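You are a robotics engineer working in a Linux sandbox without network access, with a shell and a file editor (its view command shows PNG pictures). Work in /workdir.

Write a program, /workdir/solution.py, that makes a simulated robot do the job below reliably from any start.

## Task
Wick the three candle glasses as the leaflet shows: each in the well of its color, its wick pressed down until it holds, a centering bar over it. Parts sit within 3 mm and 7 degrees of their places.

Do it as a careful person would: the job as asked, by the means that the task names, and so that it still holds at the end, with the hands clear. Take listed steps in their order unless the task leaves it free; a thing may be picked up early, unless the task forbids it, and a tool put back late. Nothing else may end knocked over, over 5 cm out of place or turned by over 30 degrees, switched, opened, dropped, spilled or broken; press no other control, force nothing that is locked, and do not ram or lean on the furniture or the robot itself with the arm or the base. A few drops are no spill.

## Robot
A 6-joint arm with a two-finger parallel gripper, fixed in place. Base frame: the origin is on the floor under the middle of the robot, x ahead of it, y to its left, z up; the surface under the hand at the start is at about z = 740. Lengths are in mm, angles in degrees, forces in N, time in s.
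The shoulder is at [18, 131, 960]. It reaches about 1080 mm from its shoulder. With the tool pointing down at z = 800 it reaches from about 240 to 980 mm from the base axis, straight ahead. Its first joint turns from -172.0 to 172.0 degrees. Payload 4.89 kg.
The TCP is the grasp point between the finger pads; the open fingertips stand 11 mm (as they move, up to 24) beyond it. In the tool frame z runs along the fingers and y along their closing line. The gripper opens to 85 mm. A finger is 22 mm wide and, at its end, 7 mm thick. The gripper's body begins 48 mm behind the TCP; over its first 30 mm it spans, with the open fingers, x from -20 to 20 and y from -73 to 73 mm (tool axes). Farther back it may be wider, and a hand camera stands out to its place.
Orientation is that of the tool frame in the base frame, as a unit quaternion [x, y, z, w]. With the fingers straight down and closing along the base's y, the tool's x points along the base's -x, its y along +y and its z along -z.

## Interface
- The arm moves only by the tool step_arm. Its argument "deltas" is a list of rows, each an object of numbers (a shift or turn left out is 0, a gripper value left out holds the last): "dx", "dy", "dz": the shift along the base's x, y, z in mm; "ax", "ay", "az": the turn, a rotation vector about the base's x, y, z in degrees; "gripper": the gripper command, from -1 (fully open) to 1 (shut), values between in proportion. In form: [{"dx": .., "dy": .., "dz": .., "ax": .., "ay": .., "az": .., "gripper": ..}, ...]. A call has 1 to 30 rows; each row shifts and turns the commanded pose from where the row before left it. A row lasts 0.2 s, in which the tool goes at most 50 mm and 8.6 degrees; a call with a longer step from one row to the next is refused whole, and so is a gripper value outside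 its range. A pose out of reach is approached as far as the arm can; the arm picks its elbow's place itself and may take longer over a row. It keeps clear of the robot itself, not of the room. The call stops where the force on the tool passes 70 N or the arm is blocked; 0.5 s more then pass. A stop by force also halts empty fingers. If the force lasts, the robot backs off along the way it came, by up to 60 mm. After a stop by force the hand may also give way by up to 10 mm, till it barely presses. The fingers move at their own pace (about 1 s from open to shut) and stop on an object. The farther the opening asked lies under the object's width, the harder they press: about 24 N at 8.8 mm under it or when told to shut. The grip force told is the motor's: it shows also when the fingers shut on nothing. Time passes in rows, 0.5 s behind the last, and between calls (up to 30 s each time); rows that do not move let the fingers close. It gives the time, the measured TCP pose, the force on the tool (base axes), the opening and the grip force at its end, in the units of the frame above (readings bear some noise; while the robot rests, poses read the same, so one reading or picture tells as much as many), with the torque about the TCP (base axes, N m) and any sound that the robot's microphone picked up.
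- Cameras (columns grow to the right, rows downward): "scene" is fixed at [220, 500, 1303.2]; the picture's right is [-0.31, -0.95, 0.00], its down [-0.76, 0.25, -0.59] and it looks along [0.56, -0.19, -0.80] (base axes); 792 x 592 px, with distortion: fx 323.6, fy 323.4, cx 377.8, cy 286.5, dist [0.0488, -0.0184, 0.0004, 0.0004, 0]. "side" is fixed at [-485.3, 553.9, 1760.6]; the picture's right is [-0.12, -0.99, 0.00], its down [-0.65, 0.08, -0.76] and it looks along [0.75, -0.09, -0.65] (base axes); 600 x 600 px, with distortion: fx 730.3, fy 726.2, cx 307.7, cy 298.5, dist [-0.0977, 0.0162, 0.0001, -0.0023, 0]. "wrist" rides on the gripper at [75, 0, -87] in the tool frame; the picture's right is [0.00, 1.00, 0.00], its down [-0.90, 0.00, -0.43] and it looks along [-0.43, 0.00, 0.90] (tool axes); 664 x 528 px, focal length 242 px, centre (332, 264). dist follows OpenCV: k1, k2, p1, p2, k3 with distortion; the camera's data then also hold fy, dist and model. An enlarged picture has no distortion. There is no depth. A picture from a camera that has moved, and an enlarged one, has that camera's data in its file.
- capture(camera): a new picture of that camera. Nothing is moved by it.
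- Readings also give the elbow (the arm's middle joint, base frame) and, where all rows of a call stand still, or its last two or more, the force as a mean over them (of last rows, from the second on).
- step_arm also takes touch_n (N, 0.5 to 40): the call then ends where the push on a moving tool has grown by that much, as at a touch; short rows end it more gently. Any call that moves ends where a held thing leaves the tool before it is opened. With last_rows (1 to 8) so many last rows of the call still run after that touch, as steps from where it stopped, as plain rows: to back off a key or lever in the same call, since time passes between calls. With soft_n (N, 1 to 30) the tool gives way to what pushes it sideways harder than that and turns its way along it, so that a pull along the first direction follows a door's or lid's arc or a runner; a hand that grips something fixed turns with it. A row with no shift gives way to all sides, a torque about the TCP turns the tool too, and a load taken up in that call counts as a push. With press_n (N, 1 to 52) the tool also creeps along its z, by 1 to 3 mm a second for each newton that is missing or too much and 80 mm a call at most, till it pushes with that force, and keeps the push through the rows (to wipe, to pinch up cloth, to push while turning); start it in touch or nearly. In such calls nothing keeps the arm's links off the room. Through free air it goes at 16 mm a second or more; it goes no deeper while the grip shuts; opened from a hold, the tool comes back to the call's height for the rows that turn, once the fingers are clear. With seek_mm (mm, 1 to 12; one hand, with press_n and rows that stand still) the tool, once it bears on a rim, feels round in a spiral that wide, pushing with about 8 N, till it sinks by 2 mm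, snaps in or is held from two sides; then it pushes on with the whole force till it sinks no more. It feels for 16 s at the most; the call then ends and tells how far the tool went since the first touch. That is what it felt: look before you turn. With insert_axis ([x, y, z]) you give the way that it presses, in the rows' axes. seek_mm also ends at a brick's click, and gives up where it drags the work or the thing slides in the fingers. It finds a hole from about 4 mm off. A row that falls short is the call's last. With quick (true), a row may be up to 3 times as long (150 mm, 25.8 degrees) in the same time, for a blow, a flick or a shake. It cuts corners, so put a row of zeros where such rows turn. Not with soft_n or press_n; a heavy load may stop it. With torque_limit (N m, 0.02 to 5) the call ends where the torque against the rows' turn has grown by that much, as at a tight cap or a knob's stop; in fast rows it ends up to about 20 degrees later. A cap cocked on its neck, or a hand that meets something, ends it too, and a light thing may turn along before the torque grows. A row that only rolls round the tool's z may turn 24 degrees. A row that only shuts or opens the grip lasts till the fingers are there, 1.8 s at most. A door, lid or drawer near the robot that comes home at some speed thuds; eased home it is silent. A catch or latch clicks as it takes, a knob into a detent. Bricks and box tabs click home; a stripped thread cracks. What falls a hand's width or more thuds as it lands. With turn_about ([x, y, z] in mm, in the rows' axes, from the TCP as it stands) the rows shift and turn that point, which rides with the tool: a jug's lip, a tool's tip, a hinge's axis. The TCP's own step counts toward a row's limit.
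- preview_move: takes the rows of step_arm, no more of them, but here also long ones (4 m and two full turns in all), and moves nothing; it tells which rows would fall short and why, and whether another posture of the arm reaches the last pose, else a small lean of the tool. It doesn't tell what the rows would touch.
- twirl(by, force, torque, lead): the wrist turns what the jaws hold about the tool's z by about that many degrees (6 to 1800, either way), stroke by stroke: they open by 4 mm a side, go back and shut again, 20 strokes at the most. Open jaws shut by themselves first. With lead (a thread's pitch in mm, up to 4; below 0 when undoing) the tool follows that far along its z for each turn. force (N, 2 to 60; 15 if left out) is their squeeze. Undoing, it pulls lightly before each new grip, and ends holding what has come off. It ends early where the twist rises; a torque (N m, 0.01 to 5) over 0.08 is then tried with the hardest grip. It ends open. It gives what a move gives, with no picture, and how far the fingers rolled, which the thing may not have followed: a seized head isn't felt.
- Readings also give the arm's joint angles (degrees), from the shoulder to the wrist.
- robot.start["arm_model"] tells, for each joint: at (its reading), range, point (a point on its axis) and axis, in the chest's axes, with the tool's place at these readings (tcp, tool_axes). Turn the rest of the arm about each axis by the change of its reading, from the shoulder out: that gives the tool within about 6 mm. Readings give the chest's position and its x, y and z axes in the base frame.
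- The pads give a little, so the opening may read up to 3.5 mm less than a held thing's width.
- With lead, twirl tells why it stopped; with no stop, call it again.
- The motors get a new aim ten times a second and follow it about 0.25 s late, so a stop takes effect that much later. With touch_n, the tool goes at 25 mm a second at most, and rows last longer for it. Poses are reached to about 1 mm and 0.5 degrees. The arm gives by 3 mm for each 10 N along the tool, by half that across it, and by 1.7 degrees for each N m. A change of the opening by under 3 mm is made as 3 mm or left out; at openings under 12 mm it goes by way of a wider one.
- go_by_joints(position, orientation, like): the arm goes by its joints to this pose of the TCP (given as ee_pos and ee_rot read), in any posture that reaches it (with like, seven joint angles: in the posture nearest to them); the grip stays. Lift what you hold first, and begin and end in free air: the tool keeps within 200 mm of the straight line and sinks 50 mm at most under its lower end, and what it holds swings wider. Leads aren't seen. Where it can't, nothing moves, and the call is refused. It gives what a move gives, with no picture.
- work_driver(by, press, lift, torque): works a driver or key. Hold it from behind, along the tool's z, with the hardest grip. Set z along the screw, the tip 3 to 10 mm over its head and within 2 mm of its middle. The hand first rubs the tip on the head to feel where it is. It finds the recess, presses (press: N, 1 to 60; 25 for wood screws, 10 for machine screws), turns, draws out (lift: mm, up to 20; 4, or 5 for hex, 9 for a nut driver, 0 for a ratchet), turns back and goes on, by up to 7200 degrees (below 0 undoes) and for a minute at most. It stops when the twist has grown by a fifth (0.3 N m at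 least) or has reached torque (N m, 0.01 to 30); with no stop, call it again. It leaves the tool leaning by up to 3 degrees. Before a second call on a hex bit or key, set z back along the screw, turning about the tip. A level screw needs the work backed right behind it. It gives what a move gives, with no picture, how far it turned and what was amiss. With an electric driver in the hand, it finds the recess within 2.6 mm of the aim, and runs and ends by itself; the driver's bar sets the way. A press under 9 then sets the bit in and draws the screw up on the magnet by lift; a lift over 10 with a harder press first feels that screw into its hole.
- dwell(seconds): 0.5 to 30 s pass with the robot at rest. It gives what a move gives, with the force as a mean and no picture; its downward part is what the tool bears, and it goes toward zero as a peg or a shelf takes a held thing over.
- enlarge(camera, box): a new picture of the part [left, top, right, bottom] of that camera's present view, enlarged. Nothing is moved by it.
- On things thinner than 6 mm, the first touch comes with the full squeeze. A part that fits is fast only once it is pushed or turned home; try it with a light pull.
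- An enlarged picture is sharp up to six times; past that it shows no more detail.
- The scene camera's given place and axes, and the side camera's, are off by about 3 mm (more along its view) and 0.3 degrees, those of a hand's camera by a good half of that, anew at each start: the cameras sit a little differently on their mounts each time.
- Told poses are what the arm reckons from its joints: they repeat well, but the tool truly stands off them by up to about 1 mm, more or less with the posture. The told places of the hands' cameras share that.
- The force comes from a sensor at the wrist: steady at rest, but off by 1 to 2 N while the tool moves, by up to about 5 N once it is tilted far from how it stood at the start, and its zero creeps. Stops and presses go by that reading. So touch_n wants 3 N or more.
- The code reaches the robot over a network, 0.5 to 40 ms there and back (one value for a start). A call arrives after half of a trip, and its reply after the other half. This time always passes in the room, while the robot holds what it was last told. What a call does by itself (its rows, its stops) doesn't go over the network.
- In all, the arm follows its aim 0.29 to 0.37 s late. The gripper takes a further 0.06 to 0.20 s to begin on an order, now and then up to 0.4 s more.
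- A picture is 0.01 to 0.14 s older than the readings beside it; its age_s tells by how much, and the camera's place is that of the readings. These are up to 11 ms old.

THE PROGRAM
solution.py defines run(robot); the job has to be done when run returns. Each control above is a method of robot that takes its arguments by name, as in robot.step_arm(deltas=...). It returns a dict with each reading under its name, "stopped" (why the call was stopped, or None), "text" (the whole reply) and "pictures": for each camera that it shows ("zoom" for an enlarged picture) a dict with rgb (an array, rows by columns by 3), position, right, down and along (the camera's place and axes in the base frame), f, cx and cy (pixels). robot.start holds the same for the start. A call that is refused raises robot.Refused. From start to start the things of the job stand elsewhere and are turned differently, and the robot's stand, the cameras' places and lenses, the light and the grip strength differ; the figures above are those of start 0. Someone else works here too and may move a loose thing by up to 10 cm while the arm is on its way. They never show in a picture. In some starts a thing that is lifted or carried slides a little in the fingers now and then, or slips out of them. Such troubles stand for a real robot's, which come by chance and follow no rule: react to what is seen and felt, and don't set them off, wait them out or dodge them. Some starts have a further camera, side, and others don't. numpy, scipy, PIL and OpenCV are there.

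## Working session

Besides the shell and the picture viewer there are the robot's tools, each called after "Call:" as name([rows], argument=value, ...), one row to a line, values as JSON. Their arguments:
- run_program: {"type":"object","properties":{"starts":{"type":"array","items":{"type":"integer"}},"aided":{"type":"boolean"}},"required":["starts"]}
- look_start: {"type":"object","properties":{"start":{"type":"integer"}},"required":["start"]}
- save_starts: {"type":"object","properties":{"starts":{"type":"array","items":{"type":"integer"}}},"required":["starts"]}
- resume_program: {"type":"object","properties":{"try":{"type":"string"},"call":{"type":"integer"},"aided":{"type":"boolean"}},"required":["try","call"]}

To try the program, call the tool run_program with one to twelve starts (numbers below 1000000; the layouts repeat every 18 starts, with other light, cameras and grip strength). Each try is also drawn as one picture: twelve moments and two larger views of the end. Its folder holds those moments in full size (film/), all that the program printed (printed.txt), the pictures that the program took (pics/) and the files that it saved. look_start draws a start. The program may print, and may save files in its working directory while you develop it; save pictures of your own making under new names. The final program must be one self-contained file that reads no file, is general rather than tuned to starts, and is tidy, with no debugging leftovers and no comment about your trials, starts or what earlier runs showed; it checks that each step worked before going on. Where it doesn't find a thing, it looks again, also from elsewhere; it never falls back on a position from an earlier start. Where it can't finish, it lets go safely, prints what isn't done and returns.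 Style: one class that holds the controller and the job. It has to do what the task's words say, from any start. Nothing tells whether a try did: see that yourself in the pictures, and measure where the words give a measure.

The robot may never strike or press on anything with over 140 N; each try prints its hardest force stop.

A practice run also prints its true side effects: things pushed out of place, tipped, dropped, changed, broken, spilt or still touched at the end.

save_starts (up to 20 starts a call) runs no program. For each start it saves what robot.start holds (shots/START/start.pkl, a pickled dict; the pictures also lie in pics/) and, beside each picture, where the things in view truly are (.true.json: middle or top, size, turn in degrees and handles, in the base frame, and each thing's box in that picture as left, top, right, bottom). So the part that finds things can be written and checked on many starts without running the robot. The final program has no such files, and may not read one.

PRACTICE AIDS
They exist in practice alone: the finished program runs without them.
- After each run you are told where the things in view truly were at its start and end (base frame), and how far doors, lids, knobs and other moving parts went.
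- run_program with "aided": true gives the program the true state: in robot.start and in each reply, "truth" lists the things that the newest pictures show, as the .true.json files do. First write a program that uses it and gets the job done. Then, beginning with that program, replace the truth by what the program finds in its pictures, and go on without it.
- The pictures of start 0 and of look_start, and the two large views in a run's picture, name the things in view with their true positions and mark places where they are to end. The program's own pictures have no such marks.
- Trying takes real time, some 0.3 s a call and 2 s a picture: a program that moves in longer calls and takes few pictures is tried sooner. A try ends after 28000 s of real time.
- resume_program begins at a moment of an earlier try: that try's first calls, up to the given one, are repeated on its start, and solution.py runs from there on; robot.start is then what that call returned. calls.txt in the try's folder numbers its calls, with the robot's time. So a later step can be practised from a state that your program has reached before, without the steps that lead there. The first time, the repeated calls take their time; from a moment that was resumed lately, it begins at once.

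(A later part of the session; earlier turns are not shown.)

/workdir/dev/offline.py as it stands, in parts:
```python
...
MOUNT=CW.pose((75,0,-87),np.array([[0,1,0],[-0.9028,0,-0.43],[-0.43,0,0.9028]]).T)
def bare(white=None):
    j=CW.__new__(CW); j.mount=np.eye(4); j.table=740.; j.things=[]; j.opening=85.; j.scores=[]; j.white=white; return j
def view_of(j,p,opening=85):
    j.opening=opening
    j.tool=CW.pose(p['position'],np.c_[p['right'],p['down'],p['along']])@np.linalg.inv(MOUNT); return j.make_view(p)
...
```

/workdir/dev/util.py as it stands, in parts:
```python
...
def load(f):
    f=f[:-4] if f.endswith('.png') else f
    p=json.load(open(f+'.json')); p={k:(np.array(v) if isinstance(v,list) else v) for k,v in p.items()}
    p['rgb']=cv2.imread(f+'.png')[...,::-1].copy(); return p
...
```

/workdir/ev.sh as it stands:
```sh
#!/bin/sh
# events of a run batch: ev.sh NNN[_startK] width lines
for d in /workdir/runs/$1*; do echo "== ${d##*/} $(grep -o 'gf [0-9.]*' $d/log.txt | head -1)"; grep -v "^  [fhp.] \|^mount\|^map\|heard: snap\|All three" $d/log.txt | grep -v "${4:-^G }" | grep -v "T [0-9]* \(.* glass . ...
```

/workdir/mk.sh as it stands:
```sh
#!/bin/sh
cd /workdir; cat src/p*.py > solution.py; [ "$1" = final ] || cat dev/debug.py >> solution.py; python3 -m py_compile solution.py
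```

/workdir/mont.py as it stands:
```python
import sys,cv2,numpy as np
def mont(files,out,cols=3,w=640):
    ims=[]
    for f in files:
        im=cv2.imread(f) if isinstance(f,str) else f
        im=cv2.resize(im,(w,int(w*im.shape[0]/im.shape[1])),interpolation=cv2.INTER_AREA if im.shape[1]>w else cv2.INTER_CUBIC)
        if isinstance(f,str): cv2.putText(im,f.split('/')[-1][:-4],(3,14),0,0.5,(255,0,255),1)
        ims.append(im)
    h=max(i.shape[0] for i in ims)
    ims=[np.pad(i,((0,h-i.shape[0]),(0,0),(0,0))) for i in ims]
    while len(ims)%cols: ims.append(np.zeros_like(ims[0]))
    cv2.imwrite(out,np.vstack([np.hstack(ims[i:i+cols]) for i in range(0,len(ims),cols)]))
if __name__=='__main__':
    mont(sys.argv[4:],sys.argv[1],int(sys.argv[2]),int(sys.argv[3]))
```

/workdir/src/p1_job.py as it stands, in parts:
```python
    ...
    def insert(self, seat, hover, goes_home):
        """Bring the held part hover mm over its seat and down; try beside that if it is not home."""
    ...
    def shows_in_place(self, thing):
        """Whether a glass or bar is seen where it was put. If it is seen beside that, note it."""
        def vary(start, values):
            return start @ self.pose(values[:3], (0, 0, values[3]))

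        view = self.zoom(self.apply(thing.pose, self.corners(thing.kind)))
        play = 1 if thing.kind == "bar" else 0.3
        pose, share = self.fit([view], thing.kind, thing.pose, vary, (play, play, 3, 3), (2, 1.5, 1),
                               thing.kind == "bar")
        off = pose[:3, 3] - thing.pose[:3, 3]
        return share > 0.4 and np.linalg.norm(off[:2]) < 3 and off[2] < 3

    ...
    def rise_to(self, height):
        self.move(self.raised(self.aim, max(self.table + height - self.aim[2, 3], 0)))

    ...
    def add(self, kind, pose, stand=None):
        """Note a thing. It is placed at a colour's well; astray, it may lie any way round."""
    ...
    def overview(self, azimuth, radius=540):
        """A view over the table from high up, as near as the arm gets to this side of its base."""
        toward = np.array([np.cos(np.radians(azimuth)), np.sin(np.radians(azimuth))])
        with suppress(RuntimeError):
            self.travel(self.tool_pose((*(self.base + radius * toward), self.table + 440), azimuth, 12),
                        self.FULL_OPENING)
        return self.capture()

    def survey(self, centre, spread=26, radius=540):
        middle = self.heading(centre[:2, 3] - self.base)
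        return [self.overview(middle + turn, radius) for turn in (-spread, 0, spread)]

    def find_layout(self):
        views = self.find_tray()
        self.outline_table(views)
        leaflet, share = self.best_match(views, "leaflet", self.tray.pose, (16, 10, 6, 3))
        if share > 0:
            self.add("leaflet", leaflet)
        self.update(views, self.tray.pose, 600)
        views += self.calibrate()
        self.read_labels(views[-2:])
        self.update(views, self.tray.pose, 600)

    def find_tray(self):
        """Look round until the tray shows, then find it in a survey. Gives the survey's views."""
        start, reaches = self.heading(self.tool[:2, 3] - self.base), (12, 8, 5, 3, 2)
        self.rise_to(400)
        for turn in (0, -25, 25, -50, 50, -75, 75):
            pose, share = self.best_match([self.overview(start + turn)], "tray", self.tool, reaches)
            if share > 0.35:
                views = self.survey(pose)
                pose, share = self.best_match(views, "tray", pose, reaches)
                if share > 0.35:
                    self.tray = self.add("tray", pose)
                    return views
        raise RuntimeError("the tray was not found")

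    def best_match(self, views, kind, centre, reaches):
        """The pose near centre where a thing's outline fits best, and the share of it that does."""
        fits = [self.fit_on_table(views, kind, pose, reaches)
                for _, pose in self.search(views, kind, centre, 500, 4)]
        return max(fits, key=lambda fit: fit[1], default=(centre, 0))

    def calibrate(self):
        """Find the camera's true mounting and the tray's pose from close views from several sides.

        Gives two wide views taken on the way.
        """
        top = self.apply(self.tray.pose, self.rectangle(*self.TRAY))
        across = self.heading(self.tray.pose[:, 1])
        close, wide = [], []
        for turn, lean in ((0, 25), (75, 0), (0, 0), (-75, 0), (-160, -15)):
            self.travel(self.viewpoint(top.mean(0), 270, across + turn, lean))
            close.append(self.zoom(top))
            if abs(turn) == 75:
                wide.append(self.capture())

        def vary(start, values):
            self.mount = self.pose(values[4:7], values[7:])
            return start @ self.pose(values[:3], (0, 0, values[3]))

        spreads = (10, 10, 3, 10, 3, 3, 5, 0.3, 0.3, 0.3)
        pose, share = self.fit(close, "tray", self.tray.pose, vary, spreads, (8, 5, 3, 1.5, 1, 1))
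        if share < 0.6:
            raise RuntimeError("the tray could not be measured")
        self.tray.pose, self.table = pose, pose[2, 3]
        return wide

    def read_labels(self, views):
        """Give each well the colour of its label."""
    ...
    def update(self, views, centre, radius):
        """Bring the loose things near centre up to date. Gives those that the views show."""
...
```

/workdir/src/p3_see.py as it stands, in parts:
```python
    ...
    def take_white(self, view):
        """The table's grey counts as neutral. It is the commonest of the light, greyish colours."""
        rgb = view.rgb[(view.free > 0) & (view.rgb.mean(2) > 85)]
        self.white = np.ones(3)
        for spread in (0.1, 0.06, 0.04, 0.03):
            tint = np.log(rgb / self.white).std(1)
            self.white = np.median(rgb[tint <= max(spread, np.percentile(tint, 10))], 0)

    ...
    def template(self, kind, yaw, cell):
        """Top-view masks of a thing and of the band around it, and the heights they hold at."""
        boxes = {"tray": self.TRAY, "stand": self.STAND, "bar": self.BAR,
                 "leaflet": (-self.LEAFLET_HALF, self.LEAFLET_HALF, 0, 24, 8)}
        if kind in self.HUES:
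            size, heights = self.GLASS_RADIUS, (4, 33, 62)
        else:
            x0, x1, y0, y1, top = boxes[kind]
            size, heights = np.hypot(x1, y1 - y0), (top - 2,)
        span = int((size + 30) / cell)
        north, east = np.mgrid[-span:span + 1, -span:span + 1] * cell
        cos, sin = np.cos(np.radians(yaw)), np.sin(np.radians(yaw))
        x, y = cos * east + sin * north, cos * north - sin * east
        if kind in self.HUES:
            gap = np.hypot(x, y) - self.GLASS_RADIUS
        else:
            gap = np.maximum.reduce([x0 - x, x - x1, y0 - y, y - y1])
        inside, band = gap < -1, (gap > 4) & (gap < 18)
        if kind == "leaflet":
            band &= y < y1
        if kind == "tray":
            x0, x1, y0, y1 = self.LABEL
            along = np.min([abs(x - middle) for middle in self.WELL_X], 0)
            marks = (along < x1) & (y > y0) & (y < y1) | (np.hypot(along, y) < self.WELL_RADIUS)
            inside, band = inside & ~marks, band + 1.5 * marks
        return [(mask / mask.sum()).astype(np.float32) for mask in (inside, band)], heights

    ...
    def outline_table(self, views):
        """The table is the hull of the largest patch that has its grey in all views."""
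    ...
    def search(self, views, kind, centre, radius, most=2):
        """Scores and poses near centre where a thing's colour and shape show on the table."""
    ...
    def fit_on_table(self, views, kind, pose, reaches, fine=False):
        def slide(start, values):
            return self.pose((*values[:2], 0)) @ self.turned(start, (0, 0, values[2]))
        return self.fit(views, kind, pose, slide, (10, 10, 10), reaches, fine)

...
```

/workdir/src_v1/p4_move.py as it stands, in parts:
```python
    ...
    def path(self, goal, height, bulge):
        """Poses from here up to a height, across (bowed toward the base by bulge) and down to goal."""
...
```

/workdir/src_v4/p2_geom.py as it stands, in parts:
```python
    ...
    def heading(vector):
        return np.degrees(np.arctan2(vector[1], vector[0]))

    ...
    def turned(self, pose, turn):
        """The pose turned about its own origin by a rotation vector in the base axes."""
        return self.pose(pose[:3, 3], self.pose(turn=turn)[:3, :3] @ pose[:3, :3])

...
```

View /workdir/m.png

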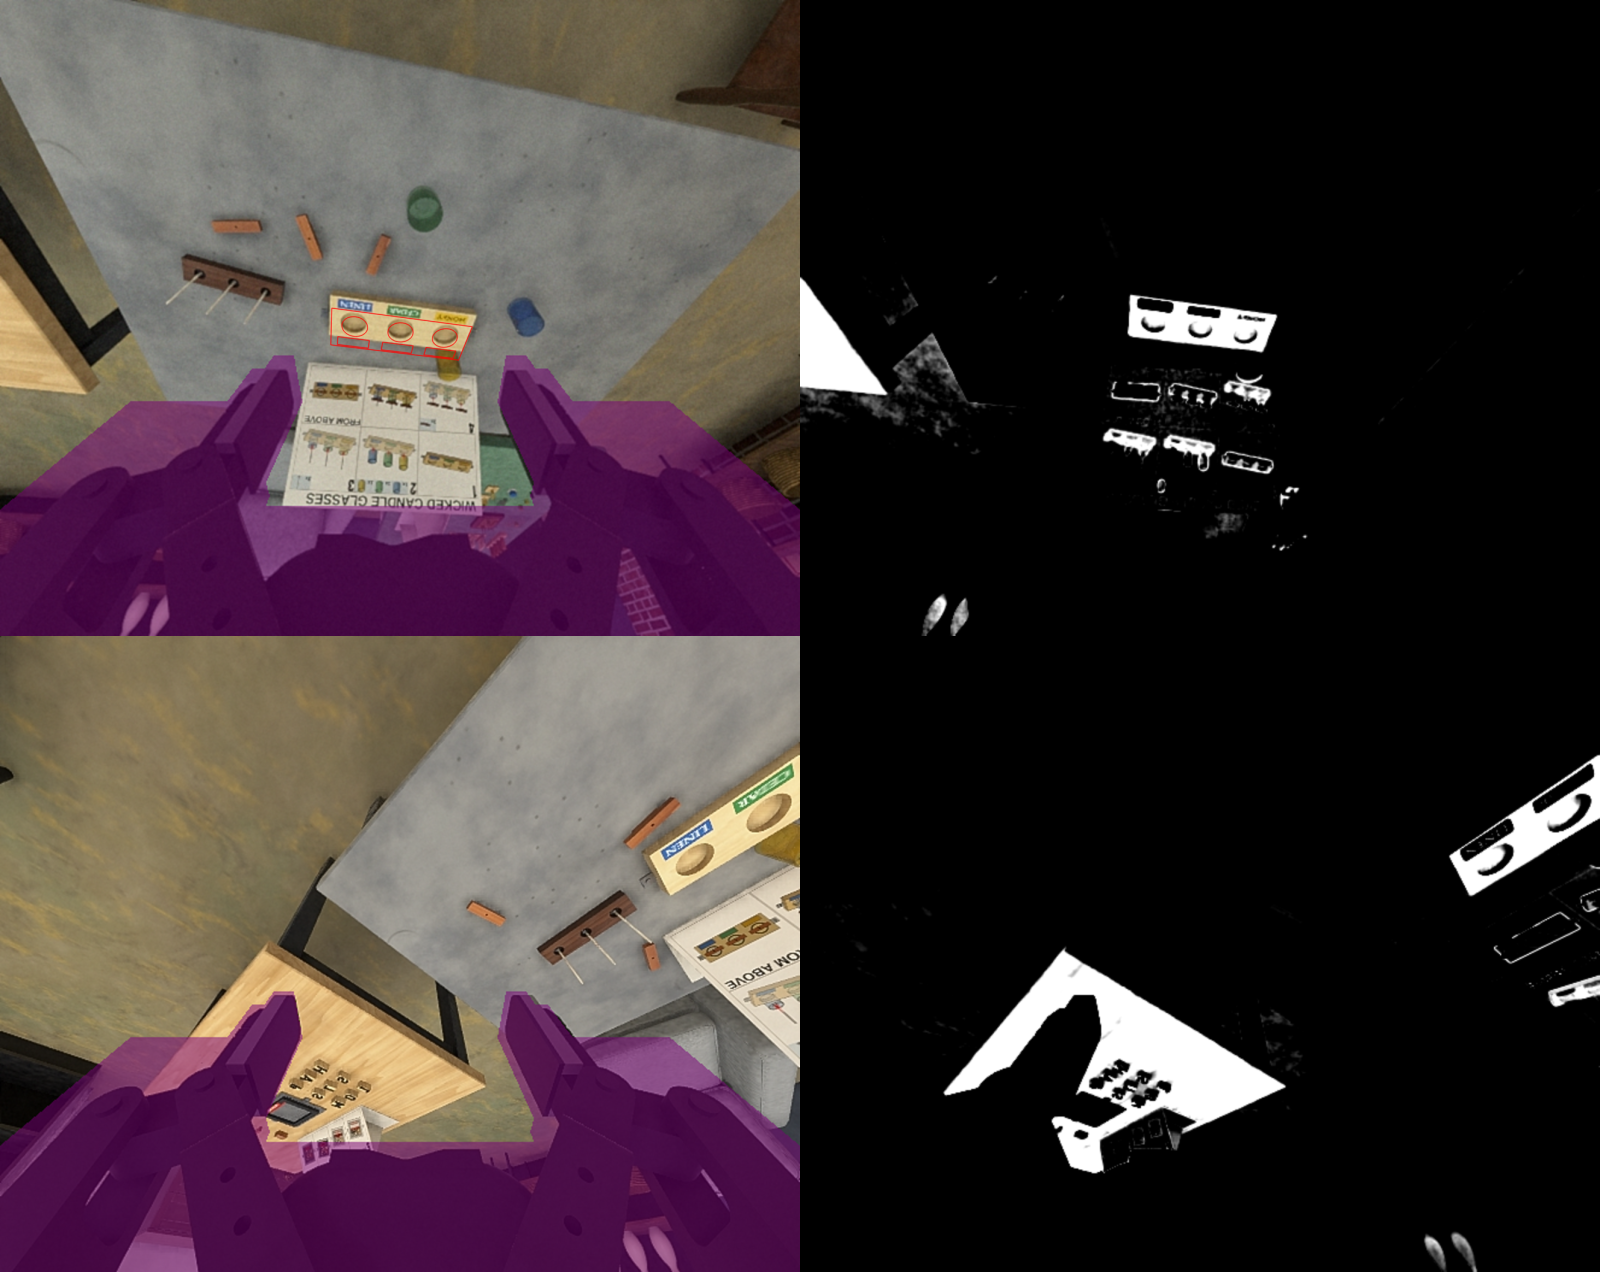

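```bash
cd /workdir && python3 - <<'EOF'
p='/workdir/src/p3_see.py'
s=open(p).read()
s=s.replace("inside, band = inside & ~marks, band + 1.5 * marks","inside, band = inside & ~marks, band | marks")
open(p,'w').write(s)
p='/workdir/src/p1_job.py'
s=open(p).read()
s=s.replace('''        fits = [self.fit_on_table(views, kind, pose, reaches)
                for _, pose in self.search(views, kind, centre, 500, 4)]
''','''        fits = [self.fit_on_table(views, kind, self.turned(pose, (0, 0, turn)), reaches)
                for _, pose in self.search(views, kind, centre, 500, 3) for turn in (0, 180)]
''')
open(p,'w').write(s)
EOF
cat > dev/t_find.py <<'EOF'
import sys; sys.path.insert(0,'/workdir/dev')
from showfit import *
for run in sys.argv[1:]:
  for d in sorted(glob.glob('/workdir/runs/'+run+'*')):
    fs=sorted(glob.glob(d+'/pics/*wrist.png'))
    j=bare(); j.table_outline=None
    j.take_white(view_of(j,load(fs[0])))
    V=[view_of(j,load(f)) for f in fs[1:5]]
    out=[]
    c=V[0].told@np.linalg.inv(MOUNT)
    for views in (V[:1],V[1:]):
        S=j.search(views,'tray',c,500,3)
        c,q=j.best_match(views,'tray',c,(12,8,5,3,2))
        out.append('%s q %.2f %s'%(np.array([s[0] for s in S]),q,c[:2,3].round()))
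    j.tray=j.add('tray',c); j.outline_table(V[1:])
    S=j.search(V[1:],'leaflet',c,500,3)
    l,q=j.best_match(V[1:],'leaflet',c,(16,10,6,3)); rel=np.linalg.inv(c)@l
    out.append('leaflet %s q %.2f %s %.0f'%(np.array([s[0] for s in S]),q,rel[:2,3].round(),j.heading(rel[:,0])))
    print(d[-8:],j.white[1],' | '.join(out))
EOF
python3 dev/t_find.py 021 019 020 2>&1 | cut -c1-200
```

```text
start100 161.0 [0.63 0.47 0.44] q 0.75 [555. 696.] | [0.63 0.46 0.44] q 0.74 [556. 696.] | leaflet [0.73 0.71 0.49] q 0.70 [ -7. 152.] 3
start101 143.0 [0.72 0.47 0.44] q 0.89 [483. 619.] | [0.71 0.46 0.45] q 0.88 [483. 620.] | leaflet [0.9  0.49 0.44] q 0.62 [112. 160.] 4
start102 123.0 [0.7  0.45 0.44] q 0.99 [516. 444.] | [0.7  0.45 0.43] q 0.99 [516. 444.] | leaflet [0.96 0.51 0.43] q 0.66 [ 13. 172.] -3
start103 154.0 [0.71 0.48 0.46] q 0.96 [552. 408.] | [0.7  0.46 0.44] q 0.60 [550. 409.] | leaflet [0.93 0.49 0.48] q 0.47 [  6. 164.] 0
start104 135.0 [0.7  0.46 0.44] q 0.98 [483. 551.] | [0.72 0.46 0.44] q 0.88 [483. 551.] | leaflet [0.88 0.53 0.51] q 0.59 [  2. 169.] -2
start105 144.0 [0.48 0.36] q 0.47 [513. 442.] | [0.7  0.44 0.43] q 0.97 [516. 446.] | leaflet [0.9  0.54 0.52] q 0.63 [-12. 165.] 0
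start106 165.0 [0.73 0.47 0.46] q 0.91 [655. 583.] | [0.69 0.45 0.44] q 0.68 [654. 585.] | leaflet [0.94 0.49 0.49] q 0.65 [126. 132.] 12
start107 139.0 [0.71 0.45 0.43] q 1.00 [588. 444.] | [0.71 0.46 0.44] q 0.79 [588. 446.] | leaflet [0.93 0.51 0.49] q 0.53 [ 12. 170.] 1
start108 166.0 [0.71 0.45 0.44] q 0.92 [589. 585.] | [0.72 0.46 0.45] q 0.83 [589. 586.] | leaflet [0.87 0.52 0.5 ] q 0.64 [ 16. 183.] -1
start109 258.0 [0.73 0.4  0.33] q 0.59 [549. 555.] | [0.57 0.37 0.31] q 0.56 [549. 555.] | leaflet [0.79 0.76 0.76] q 0.27 [-598.    5.] -90
start110 159.0 [] q 0.00 [600. -13.] | [] q 0.00 [600. -13.] | leaflet [] q 0.00 [-0. -0.] 0
start111 148.0 [0.71 0.48 0.41] q 0.96 [517. 441.] | [0.73 0.46 0.45] q 0.78 [517. 444.] | leaflet [0.92 0.51 0.44] q 0.56 [ 74. 102.] -4
_start13 146.0 [0.72 0.47 0.46] q 0.93 [548. 408.] | [0.71 0.46 0.44] q 0.88 [549. 408.] | leaflet [0.94 0.5  0.47] q 0.64 [  6. 164.] -0
_start14 122.0 [0.72 0.46 0.44] q 0.95 [483. 550.] | [0.72 0.46 0.44] q 0.77 [481. 552.] | leaflet [0.92 0.55 0.51] q 0.58 [  3. 169.] -2
9_start2 176.0 [0.7  0.45 0.44] q 0.88 [622. 551.] | [0.72 0.46 0.45] q 0.74 [622. 550.] | leaflet [0.87 0.51 0.5 ] q 0.53 [-21. 151.] -179
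9_start9 147.0 [0.71 0.46 0.44] q 0.97 [590. 444.] | [0.71 0.45 0.44] q 0.80 [589. 444.] | leaflet [0.91 0.51 0.46] q 0.63 [-35. 162.] -0
_start13 146.0 [0.72 0.47 0.46] q 0.93 [548. 408.] | [0.7  0.46 0.44] q 0.88 [549. 408.] | leaflet [0.94 0.5  0.47] q 0.64 [  6. 164.] -0
_start16 156.0 [0.7  0.45 0.43] q 0.92 [659. 588.] | [0.7  0.45 0.44] q 0.76 [658. 590.] | leaflet [0.91 0.53 0.51] q 0.67 [127. 134.] 12
0_start2 176.0 [0.7  0.45 0.45] q 0.89 [621. 551.] | [0.72 0.46 0.45] q 0.75 [621. 550.] | leaflet [0.87 0.52 0.5 ] q 0.53 [-21. 151.] -179
0_start5 139.0 [] q 0.00 [599. -30.] | [] q 0.00 [599. -30.] | leaflet [] q 0.00 [ 0. -0.] 0
```

```bash
cd /workdir && python3 - <<'EOF'
p='/workdir/src/p1_job.py'
s=open(p).read()
old=s[s.index('    def find_layout(self):'):s.index('    def calibrate(self):')]
new='''    def find_layout(self):
        views = self.find_tray()
        self.outline_table(views)
        self.find_leaflet(views)
        self.update(views, self.tray.pose, 600)
        views += self.calibrate()
        self.read_labels(views[-2:])
        self.update(views, self.tray.pose, 600)

    def find_tray(self):
        """Look round until the tray shows, then find it in a survey. Gives the survey's views."""
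        def match(views, centre):
            return self.best_match(views, "tray", centre, (12, 8, 5, 3, 2), turns=(0, 180))

        start = self.heading(self.tool[:2, 3] - self.base)
        self.rise_to(400)
        for turn in (0, -25, 25, -50, 50, -75, 75):
            pose = match([self.overview(start + turn)], self.tool)
            views = [] if pose is None else self.survey(pose)
            pose = match(views, pose) if views else None
            if pose is not None:
                self.tray = self.add("tray", pose)
                return views
        raise RuntimeError("the tray was not found")

    def find_leaflet(self, views):
        for _ in range(2):
            pose = self.best_match(views, "leaflet", self.tray.pose, (16, 10, 6, 3))
            if pose is not None:
                self.add("leaflet", pose)
                return
            views = self.survey(self.tray.pose, 16, 680)

    def best_match(self, views, kind, centre, reaches, turns=(0,)):
        """The pose near centre at which a thing's colour and outline show best, if they do."""
        matches = [(0, None)]
        for (score, pose), turn in product(self.search(views, kind, centre, 600, 3), turns):
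            pose, share = self.fit_on_table(views, kind, self.turned(pose, (0, 0, turn)), reaches)
            if share > 0.33:
                matches.append((score * share, pose))
        return max(matches, key=lambda match: match[0])[1]

'''
s=s.replace(old,new)
s=s.replace('"""Whether a glass or bar is seen where it was put. If it is seen beside that, note it."""','"""Whether a glass or bar is seen where it was put."""')
open(p,'w').write(s)
EOF
./mk.sh && echo ok
```

```text
ok
```

Call:
run_program(starts=[364,204,345,350,262,243,105,109], aided=true)

```text
start 364: the program ran to its end; ended at 804 s after 442 calls; force stops 0; side effects: none; picture: runs/031_start364/film.png
truly, at the start (base frame, mm): yellow candle glass middle [417.0, 653.0, 773.0], turned -169.0 degrees; green candle glass middle [342.0, 718.0, 773.0], turned 130.0 degrees; blue candle glass middle [169.0, 653.0, 773.0], turned 171.0 degrees; centering bar middle [320.0, 419.0, 747.0], turned -154.0 degrees; centering bar middle [242.0, 363.0, 747.0], turned 118.0 degrees; centering bar middle [737.0, 505.0, 747.0], turned 112.0 degrees; candle wick middle [527.0, 381.0, 801.0], turned -56.0 degrees; candle wick middle [561.0, 331.0, 801.0], turned -56.0 degrees; candle wick middle [595.0, 281.0, 801.0], turned -56.0 degrees
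truly, at the end (base frame, mm): yellow candle glass middle [339.0, 623.0, 781.0], turned 149.0 degrees; green candle glass middle [410.0, 552.0, 781.0], turned 153.0 degrees; blue candle glass middle [481.0, 481.0, 781.0], turned 172.0 degrees; centering bar middle [340.0, 623.0, 817.0], turned 135.0 degrees; centering bar middle [410.0, 551.0, 817.0], turned 134.0 degrees; centering bar middle [481.0, 481.0, 817.0], turned 135.0 degrees; candle wick middle [339.0, 623.0, 810.0], turned -12.0 degrees; candle wick middle [410.0, 552.0, 810.0], turned -21.0 degrees; candle wick middle [481.0, 481.0, 810.0], turned -35.0 degrees; wick stand middle [561.0, 331.0, 749.0], turned -56.0 degrees; wicking leaflet middle [573.0, 755.0, 873.0], turned -43.0 degrees
cpu 133 All three glasses are wicked.

start 204: the program ran to its end; ended at 762 s after 435 calls; force stops 0; side effects: none; picture: runs/031_start204/film.png
truly, at the start (base frame, mm): yellow candle glass middle [298.0, 900.0, 773.0], turned 18.0 degrees; green candle glass middle [521.0, 641.0, 773.0], turned -135.0 degrees; blue candle glass middle [383.0, 732.0, 773.0], turned -77.0 degrees; centering bar middle [358.0, 538.0, 747.0], turned 112.0 degrees; centering bar middle [786.0, 313.0, 747.0], turned -20.0 degrees; centering bar middle [384.0, 352.0, 747.0], turned -13.0 degrees; candle wick middle [672.0, 512.0, 801.0], turned -66.0 degrees; candle wick middle [697.0, 457.0, 801.0], turned -66.0 degrees; candle wick middle [721.0, 402.0, 801.0], turned -66.0 degrees
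truly, at the end (base frame, mm): yellow candle glass middle [446.0, 587.0, 781.0], turned -13.0 degrees; green candle glass middle [516.0, 517.0, 781.0], turned -134.0 degrees; blue candle glass middle [587.0, 445.0, 781.0], turned -113.0 degrees; centering bar middle [446.0, 586.0, 817.0], turned 135.0 degrees; centering bar middle [586.0, 446.0, 817.0], turned -45.0 degrees; centering bar middle [516.0, 517.0, 817.0], turned -45.0 degrees; candle wick middle [446.0, 587.0, 810.0], turned -66.0 degrees; candle wick middle [516.0, 517.0, 810.0], turned -54.0 degrees; candle wick middle [587.0, 445.0, 810.0], turned -66.0 degrees; wick stand middle [697.0, 457.0, 749.0], turned -66.0 degrees; wicking leaflet middle [699.0, 704.0, 873.0], turned -45.0 degrees
cpu 133 All three glasses are wicked.

start 345: the program ran to its end; ended at 720 s after 404 calls; force stops 0; side effects: none; picture: runs/031_start345/film.png
truly, at the start (base frame, mm): yellow candle glass middle [403.0, 639.0, 773.0], turned 138.0 degrees; green candle glass middle [372.0, 448.0, 773.0], turned 134.0 degrees; blue candle glass middle [262.0, 613.0, 773.0], turned -3.0 degrees; centering bar middle [475.0, 328.0, 747.0], turned 16.0 degrees; centering bar middle [404.0, 203.0, 747.0], turned 29.0 degrees; centering bar middle [633.0, 153.0, 747.0], turned 141.0 degrees; candle wick middle [639.0, 267.0, 801.0], turned -32.0 degrees; candle wick middle [691.0, 236.0, 801.0], turned -32.0 degrees; candle wick middle [742.0, 204.0, 801.0], turned -32.0 degrees; wick stand middle [691.0, 236.0, 749.0], turned -32.0 degrees
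truly, at the end (base frame, mm): yellow candle glass middle [446.0, 516.0, 781.0], turned 128.0 degrees; green candle glass middle [516.0, 445.0, 781.0], turned 105.0 degrees; blue candle glass middle [587.0, 375.0, 781.0], turned -13.0 degrees; centering bar middle [446.0, 517.0, 817.0], turned -45.0 degrees; centering bar middle [517.0, 446.0, 817.0], turned -45.0 degrees; centering bar middle [587.0, 375.0, 817.0], turned 135.0 degrees; candle wick middle [446.0, 516.0, 810.0], turned 4.0 degrees; candle wick middle [516.0, 445.0, 810.0], turned -5.0 degrees; candle wick middle [587.0, 375.0, 810.0], turned -19.0 degrees; wicking leaflet middle [712.0, 526.0, 873.0], turned -49.0 degrees; wick stand middle [691.0, 236.0, 749.0], turned -32.0 degrees
cpu 125 All three glasses are wicked.

start 350: the program ran to its end; ended at 916 s after 523 calls; force stops 0; side effects: none; picture: runs/031_start350/film.png
truly, at the start (base frame, mm): yellow candle glass middle [405.0, 483.0, 773.0], turned -23.0 degrees; green candle glass middle [411.0, 658.0, 773.0], turned 51.0 degrees; blue candle glass middle [315.0, 339.0, 773.0], turned -84.0 degrees; centering bar middle [505.0, 381.0, 747.0], turned 18.0 degrees; centering bar middle [954.0, 351.0, 747.0], turned -157.0 degrees; centering bar middle [688.0, 345.0, 747.0], turned -167.0 degrees; candle wick middle [734.0, 278.0, 801.0], turned -31.0 degrees; candle wick middle [786.0, 247.0, 801.0], turned -31.0 degrees; candle wick middle [837.0, 216.0, 801.0], turned -31.0 degrees
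truly, at the end (base frame, mm): yellow candle glass middle [481.0, 552.0, 781.0], turned -36.0 degrees; green candle glass middle [551.0, 481.0, 781.0], turned 19.0 degrees; blue candle glass middle [622.0, 410.0, 781.0], turned -97.0 degrees; centering bar middle [482.0, 551.0, 817.0], turned -45.0 degrees; centering bar middle [622.0, 410.0, 817.0], turned -47.0 degrees; centering bar middle [551.0, 482.0, 817.0], turned 134.0 degrees; candle wick middle [481.0, 552.0, 810.0], turned 15.0 degrees; candle wick middle [551.0, 481.0, 810.0], turned 2.0 degrees; candle wick middle [622.0, 410.0, 810.0], turned -9.0 degrees; wicking leaflet middle [780.0, 590.0, 873.0], turned -45.0 degrees; wick stand middle [786.0, 247.0, 749.0], turned -31.0 degrees
cpu 155 All three glasses are wicked.

start 262: the program ran to its end; ended at 1123 s after 581 calls; force stops 0; side effects: none; picture: runs/031_start262/film.png
truly, at the start (base frame, mm): yellow candle glass middle [516.0, 832.0, 773.0], turned 137.0 degrees; green candle glass middle [372.0, 505.0, 773.0], turned -164.0 degrees; blue candle glass middle [322.0, 806.0, 773.0], turned -110.0 degrees; centering bar middle [489.0, 535.0, 747.0], turned 31.0 degrees; centering bar middle [566.0, 438.0, 747.0], turned -114.0 degrees; centering bar middle [653.0, 350.0, 747.0], turned -35.0 degrees; candle wick middle [714.0, 465.0, 801.0], turned -55.0 degrees; candle wick middle [748.0, 415.0, 801.0], turned -55.0 degrees; candle wick middle [783.0, 366.0, 801.0], turned -55.0 degrees
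truly, at the end (base frame, mm): yellow candle glass middle [481.0, 764.0, 781.0], turned 146.0 degrees; green candle glass middle [552.0, 693.0, 781.0], turned -170.0 degrees; blue candle glass middle [623.0, 622.0, 781.0], turned -124.0 degrees; centering bar middle [480.0, 763.0, 817.0], turned -45.0 degrees; centering bar middle [552.0, 693.0, 817.0], turned -46.0 degrees; centering bar middle [623.0, 623.0, 817.0], turned -45.0 degrees; candle wick middle [481.0, 764.0, 810.0], turned -17.0 degrees; candle wick middle [552.0, 693.0, 810.0], turned -20.0 degrees; candle wick middle [623.0, 622.0, 810.0], turned -35.0 degrees; wicking leaflet middle [713.0, 873.0, 873.0], turned -42.0 degrees; wick stand middle [748.0, 415.0, 749.0], turned -55.0 degrees
cpu 174 All three glasses are wicked.

start 243: the program ran to its end; ended at 824 s after 468 calls; force stops 0; side effects: none; picture: runs/031_start243/film.png
truly, at the start (base frame, mm): yellow candle glass middle [257.0, 716.0, 773.0], turned -114.0 degrees; green candle glass middle [291.0, 632.0, 773.0], turned 41.0 degrees; blue candle glass middle [482.0, 419.0, 773.0], turned 13.0 degrees; centering bar middle [876.0, 143.0, 747.0], turned 138.0 degrees; centering bar middle [966.0, 158.0, 747.0], turned 58.0 degrees; centering bar middle [729.0, 433.0, 747.0], turned 118.0 degrees; candle wick middle [681.0, 274.0, 801.0], turned -52.0 degrees; candle wick middle [718.0, 226.0, 801.0], turned -52.0 degrees; candle wick middle [755.0, 179.0, 801.0], turned -52.0 degrees
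truly, at the end (base frame, mm): yellow candle glass middle [516.0, 516.0, 781.0], turned -143.0 degrees; green candle glass middle [587.0, 446.0, 781.0], turned -8.0 degrees; blue candle glass middle [658.0, 375.0, 781.0], turned -28.0 degrees; centering bar middle [586.0, 446.0, 817.0], turned 135.0 degrees; centering bar middle [657.0, 375.0, 817.0], turned -45.0 degrees; centering bar middle [515.0, 517.0, 817.0], turned 135.0 degrees; candle wick middle [516.0, 516.0, 810.0], turned -31.0 degrees; candle wick middle [587.0, 446.0, 810.0], turned -40.0 degrees; candle wick middle [658.0, 375.0, 810.0], turned -45.0 degrees; wick stand middle [718.0, 226.0, 749.0], turned -52.0 degrees; wicking leaflet middle [742.0, 650.0, 873.0], turned -45.0 degrees
cpu 152 All three glasses are wicked.

start 105: the program ran to its end; ended at 873 s after 482 calls; force stops 0; side effects: none; picture: runs/031_start105/film.png
truly, at the start (base frame, mm): yellow candle glass middle [384.0, 359.0, 773.0], turned -143.0 degrees; green candle glass middle [309.0, 580.0, 773.0], turned 26.0 degrees; blue candle glass middle [458.0, 610.0, 773.0], turned -81.0 degrees; centering bar middle [722.0, -7.0, 747.0], turned 47.0 degrees; centering bar middle [556.0, 184.0, 747.0], turned -144.0 degrees; centering bar middle [805.0, 158.0, 747.0], turned -122.0 degrees; candle wick middle [734.0, 389.0, 801.0], turned -54.0 degrees; candle wick middle [769.0, 340.0, 801.0], turned -54.0 degrees; candle wick middle [804.0, 292.0, 801.0], turned -54.0 degrees
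truly, at the end (base frame, mm): yellow candle glass middle [445.0, 516.0, 781.0], turned -124.0 degrees; green candle glass middle [516.0, 446.0, 781.0], turned -12.0 degrees; blue candle glass middle [587.0, 375.0, 781.0], turned -113.0 degrees; centering bar middle [586.0, 375.0, 817.0], turned -45.0 degrees; centering bar middle [445.0, 517.0, 817.0], turned 135.0 degrees; centering bar middle [515.0, 446.0, 817.0], turned 135.0 degrees; candle wick middle [445.0, 516.0, 810.0], turned -29.0 degrees; candle wick middle [516.0, 446.0, 810.0], turned -39.0 degrees; candle wick middle [587.0, 375.0, 810.0], turned -49.0 degrees; wick stand middle [769.0, 340.0, 749.0], turned -54.0 degrees; wicking leaflet middle [689.0, 637.0, 873.0], turned -45.0 degrees
cpu 153 All three glasses are wicked.

start 109: the program ran to its end; ended at 1762 s after 806 calls; force stops 0; side effects: none; picture: runs/031_start109/film.png
truly, at the start (base frame, mm): yellow candle glass middle [337.0, 737.0, 773.0], turned -48.0 degrees; green candle glass middle [401.0, 848.0, 773.0], turned -152.0 degrees; blue candle glass middle [581.0, 634.0, 773.0], turned 145.0 degrees; centering bar middle [604.0, 287.0, 747.0], turned 135.0 degrees; centering bar middle [453.0, 479.0, 747.0], turned 109.0 degrees; centering bar middle [726.0, 513.0, 747.0], turned 150.0 degrees; candle wick middle [775.0, 382.0, 801.0], turned -45.0 degrees; candle wick middle [817.0, 340.0, 801.0], turned -45.0 degrees; candle wick middle [860.0, 298.0, 801.0], turned -45.0 degrees
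truly, at the end (base frame, mm): yellow candle glass middle [480.0, 623.0, 781.0], turned -23.0 degrees; green candle glass middle [552.0, 552.0, 781.0], turned -175.0 degrees; blue candle glass middle [622.0, 480.0, 781.0], turned 154.0 degrees; centering bar middle [551.0, 552.0, 817.0], turned 135.0 degrees; centering bar middle [453.0, 479.0, 747.0], turned 109.0 degrees; centering bar middle [480.0, 623.0, 817.0], turned 136.0 degrees; candle wick middle [480.0, 623.0, 810.0], turned -20.0 degrees; candle wick middle [552.0, 552.0, 810.0], turned -30.0 degrees; candle wick middle [622.0, 480.0, 810.0], turned -37.0 degrees
cpu 328 Not done: blue bar.
```

```bash
cd /workdir && ./ev.sh 031 170 16; grep -h "^map\|^mount" runs/031_start109/log.txt
```

```text
== 031_start105 gf 39.9
  SLID 114 blue t 212 q 0.86 at [488. 601. 739.] moved [  0.1   0.2 -30.4] 0.2 deg est-true [ 0.1  1.6 -0.6] tilt 0 yaw -87.0 w 54.4 gf 40.4
  SLID 226 wick t 405 q 0.74 at [578. 449. 815.] moved [ 2.4  1.1 -6. ] 3.2 deg est-true [-1.1  0.1 -6.6] tilt 0 yaw -43.0 w 2.8 gf 35.0
  ! 406 ['stopped in row 4: the held thing left the tool; the commanded pose is '] [715.5, 10.9, 800.5] 0.0 [-0.3, 1.2, 0.3]
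blue bar: it slipped out of the fingers
    T 410 centering bar [718.0, 3.0, 747.0] tilt 0 yaw 44.0
R 416 bar r 170 q 0.71 mid [718.4   3.7 745.7] tilt 1 est-true [ 0.4  0.7 -1.3] tilt 0 yaw 44.0
R 423 bar r 70 q 0.97 mid [718.3   3.8 746.7] tilt 0 est-true [ 0.3  0.8 -0.3] tilt 0 yaw 44.0
== 031_start109 gf 37.5
blue bar: it was not found
blue bar: it was not found
blue bar: it was not found
blue bar: it was not found
blue bar: it was not found
blue bar: it was not found
blue bar: it was not found
blue bar: it was not found
blue bar: it was not found
blue bar: it was not found
Stopped: the blue bar could not be put in place.
Not done: blue bar.
== 031_start204 gf 27.1
    T 122 blue glass [418.0, 798.0, 773.0] tilt 0 yaw -77.0
blue glass: it is not where it was
== 031_start243 gf 23.1
== 031_start262 gf 29.4
  ! 317 ['stopped in row 3: the held thing left the tool; the commanded pose is '] [488.6, 535.1, 798.1] 0.0 [0.2, 1.3, -0.7]
yellow bar: it slipped out of the fingers
    T 321 centering bar [484.0, 539.0, 747.0] tilt 0 yaw 27.0
R 327 bar r 170 q 0.74 mid [484.6 540.  745.3] tilt 1 est-true [ 0.6  1.  -1.7] tilt 0 yaw 27.0
R 334 bar r 70 q 0.98 mid [484.8 540.  745.5] tilt 0 est-true [ 0.8  1.  -1.5] tilt 0 yaw 27.0
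  ! 392 ['stopped in row 3: the held thing left the tool; the commanded pose is '] [565.4, 438.7, 797.9] 0.0 [-0.2, 1.5, -0.4]
green bar: it slipped out of the fingers
    T 396 centering bar [526.0, 457.0, 747.0] tilt 180 yaw -118.0
R 402 bar r 170 q 0.59 mid [526.2 457.3 745.7] tilt 179 est-true [ 0.2  0.3 -1.3] tilt 180 yaw -118.0
R 409 bar r 70 q 0.83 mid [526.1 457.4 745.8] tilt 180 est-true [ 0.1  0.4 -1.2] tilt 180 yaw -118.0
green bar: it has to be set down straight and taken anew
    T 439 centering bar [466.0, 457.0, 749.0] tilt 90 yaw -55.0
R 445 bar r 170 q 0.73 mid [466.5 457.9 747.9] tilt 90 est-true [ 0.5  0.9 -1.1] tilt 90 yaw -55.0
R 452 bar r 70 q 0.92 mid [466.6 457.9 748.2] tilt 90 est-true [ 0.6  0.9 -0.8] tilt 90 yaw -55.0
green bar: it has to be set down straight and taken anew
    T 480 centering bar [454.0, 448.0, 747.0] tilt 0 yaw -55.0
== 031_start345 gf 27.4
  SLID 154 wick t 280 q 0.89 at [587. 295. 768.] moved [ 1.7  0.3 -3.3] 0.3 deg est-true [-0.2  0.4 -1.8] tilt 0 yaw -26.0 w 3.1 gf 22.8
  SLID 210 wick t 383 q 0.78 at [610. 431. 764.] moved [ 3.3  1.4 -7.3] 4.1 deg est-true [-1.5 -0.  -5.5] tilt 0 yaw -14.0 w 3.1 gf 22.4
== 031_start350 gf 35.9
    T 58 green glass [480.0, 670.0, 773.0] tilt 0 yaw 54.0
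green glass: it is not where it was
    T 150 blue glass [618.0, 410.0, 785.0] tilt 10 yaw -103.0
blue glass: it does not show in its place
R 160 blue r 170 q 0.43 mid [618.3 409.8 784.8] tilt 169 est-true [ 0.3 -0.2 -0.2] tilt 10 yaw -103.0
R 167 blue r 70 q 0.58 mid [617.7 409.9 784. ] tilt 10 est-true [-0.3 -0.1 -1. ] tilt 10 yaw -103.0
  SLID 403 bar t 708 q 0.69 at [690. 346. 765.] moved [ 2.   0.4 -4.2] 5.5 deg est-true [ 1.2  0.8 -5.8] tilt 0 yaw -168.0 w 18.0 gf 37.0
  SLID 419 bar t 738 q 0.71 at [623. 495. 806.] moved [ 0.1 -0.1  3.9] 0.6 deg est-true [ 0.2 -0.3 -1.7] tilt 4 yaw 147.0 w 18.0 gf 36.9
  SLID 421 bar t 742 q 0.74 at [594. 490. 822.] moved [-0.9  1.2 -0.4] 5.0 deg est-true [-0.   1.  -2.1] tilt 5 yaw 142.0 w 18.0 gf 36.7
  SLID 425 bar t 749 q 0.71 at [565. 484. 868.] moved [ 0.7 -1.2 -3.8] 4.7 deg est-true [ 0.4 -0.3 -5.3] tilt 6 yaw 136.0 w 18.0 gf 36.1
== 031_start364 gf 37.3
green bar: the fingers did not close on it
    T 338 centering bar [310.0, 333.0, 747.0] tilt 0 yaw 110.0
R 344 bar r 170 q 0.59 mid [310.9 332.9 743.9] tilt 7 est-true [ 0.9 -0.1 -3.1] tilt 0 yaw 110.0
R 351 bar r 70 q 0.93 mid [309.8 332.9 746.8] tilt 0 est-true [-0.2 -0.1 -0.2] tilt 0 yaw 110.0
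mount [0.7 0.2 2. ] table 740.12
map [('tray', [551, 553]), ('yellow', [335, 738]), ('green', [399, 850]), ('blue', [580, 637]), ('bar', [603, 289]), ('bar', [724, 515]), ('bar', [843, 297])]
```

```bash
cd /workdir && grep -n -B14 -A3 "T 150 blue" runs/031_start350/log.txt | cut -c1-200; grep -n -B10 -A2 "green glass.*tilt 9" runs/021_start104/log.txt | cut -c1-200 | head -30; rm -f m.png; python3 mont.py m.png 3 600 $(ls runs/031_start109/pics/*wrist.png | sed -n '3,8p')
```

```text
36-  h 115 blue t 206 q 0.87 at [314. 339. 769.] moved [ 0.2  0.5 -0.1] 0.0 deg est-true [ 0.4  0.3 -1.1] tilt 0 yaw -84.0 w 54.3 gf 36.3
37-  h 117 blue t 209 q 0.85 at [344. 346. 769.] moved [-0.2 -0.2 -0.2] 0.0 deg est-true [-0.6  0.5 -0.9] tilt 0 yaw -86.0 w 54.3 gf 36.1
38-  h 119 blue t 213 q 0.91 at [375. 354. 769.] moved [ 0.2 -0.1  0.3] 0.1 deg est-true [ 0.2  0.7 -1.2] tilt 0 yaw -88.0 w 54.3 gf 36.0
39-  h 121 blue t 217 q 0.76 at [407. 361. 769.] moved [0.1 0.2 0.5] 0.5 deg est-true [ 0.3  0.5 -0.6] tilt 0 yaw -90.0 w 54.3 gf 36.2
40-  h 123 blue t 221 q 0.84 at [437. 368. 768.] moved [ 0.  -0.2 -1. ] 0.3 deg est-true [-0.2  0.8 -1.5] tilt 0 yaw -92.0 w 54.3 gf 36.5
41-  h 125 blue t 225 q 0.81 at [467. 375. 769.] moved [ 0.  -0.   0.2] 0.1 deg est-true [ 0.5 -0.2 -1.7] tilt 0 yaw -94.0 w 54.3 gf 36.2
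42-  h 127 blue t 229 q 0.84 at [498. 381. 769.] moved [-0.  -0.2 -0.3] 0.2 deg est-true [-0.1  0.3 -1.2] tilt 0 yaw -95.0 w 54.3 gf 36.9
43-  h 129 blue t 232 q 0.86 at [529. 389. 769.] moved [-0.3  0.1  0.4] 0.3 deg est-true [-0.2  0.6 -0.6] tilt 0 yaw -97.0 w 54.3 gf 36.5
44-  h 131 blue t 236 q 0.86 at [559. 396. 769.] moved [-0.1  0.2 -0.2] 0.1 deg est-true [-0.2 -0.1 -1.1] tilt 0 yaw -99.0 w 54.3 gf 36.4
45-  h 133 blue t 239 q 0.90 at [590. 403. 769.] moved [ 0.1 -0.1  0.6] 0.1 deg est-true [-0.4  0.5 -0.8] tilt 0 yaw -101.0 w 54.3 gf 35.8
46-  h 135 blue t 243 q 0.85 at [620. 409. 769.] moved [ 0.   0.1 -0.3] 0.0 deg est-true [ 0.3  0.1 -1.3] tilt 0 yaw -103.0 w 54.3 gf 36.0
47-  h 137 blue t 245 q 0.87 at [620. 409. 769.] moved [-0.   0.  -0.1] 0.0 deg est-true [ 0.2  0.1 -1.4] tilt 0 yaw -103.0 w 54.3 gf 36.3
48-  . 142 ['stopped in row 11: the force on the tool changed by as much as was ask'] [621.7, 410.0, 803.1] 54.3 [0.0, 0.0, 0.1]
49-  p 146 off [ 1.9  0.7 12.1] F [2.2 1.7 9.6] calls 5 []
50:    T 150 blue glass [618.0, 410.0, 785.0] tilt 10 yaw -103.0
51-  f 150 blue 4 q 0.34 [620.5 410.1 752.6] moved [-1.1  0.2  5.6] est-true [2.5 0.1 0.6] tilt 10 yaw -103.0
52-blue glass: it does not show in its place
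53-R 160 blue r 170 q 0.43 mid [618.3 409.8 784.8] tilt 169 est-true [ 0.3 -0.2 -0.2] tilt 10 yaw -103.0
22-    T 70 yellow glass [410.0, 622.0, 781.0] tilt 0 yaw -165.0
23-  f 70 yellow 4 q 0.74 [409.6 622.7 747.1] moved [-0.3 -0.1 -0.3] est-true [-0.4  0.7 -0.9] tilt 0 yaw -165.0
24-G 72 t 131.5 green [515.6 616.4 739.4] lean 0 roll -3 open 74
25-  f 74 green 3 q 0.80 [515.1 616.2 739.4] moved [-0.2 -0.   0. ] est-true [ 0.1  0.2 -0.6] tilt 0 yaw 174.0
26-  h 80 green t 144 q 0.87 at [515. 617. 769.] moved [-0.1  0.4 -0.7] 0.1 deg est-true [ 0.5  0.7 -1. ] tilt 0 yaw 174.0 w 54.5 gf 42.1
27-  h 82 green t 147 q 0.90 at [502. 591. 770.] moved [0.3 0.3 0.3] 0.1 deg est-true [ 0.8  0.5 -0.4] tilt 0 yaw 163.0 w 54.5 gf 42.9
28-  h 84 green t 151 q 0.94 at [487. 564. 770.] moved [-0.4 -0.4  0. ] 0.1 deg est-true [ 0.2  0.3 -0.9] tilt 0 yaw 151.0 w 54.5 gf 42.5
29-  h 86 green t 154 q 0.86 at [480. 551. 770.] moved [ 0.1 -0.1 -0.2] 0.0 deg est-true [ 0.3  0.1 -0.6] tilt 0 yaw 145.0 w 54.5 gf 42.4
30-  . 90 ['stopped in row 4: the force on the tool changed by as much as was aske'] [480.2, 551.8, 803.8] 54.5 [0.7, -0.4, 0.3]
31-  p 93 off [ 0.4  0.  13.5] F [-0.8 -2.4 10.2] calls 5 []
32:    T 97 green glass [484.0, 552.0, 784.0] tilt 9 yaw 145.0
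33-  f 97 green 4 q 0.43 [480.3 551.6 756.4] moved [-0.1 -0.2  9. ] est-true [-3.7 -0.4  5.4] tilt 9 yaw 145.0
34-green glass: it does not show in its place
```

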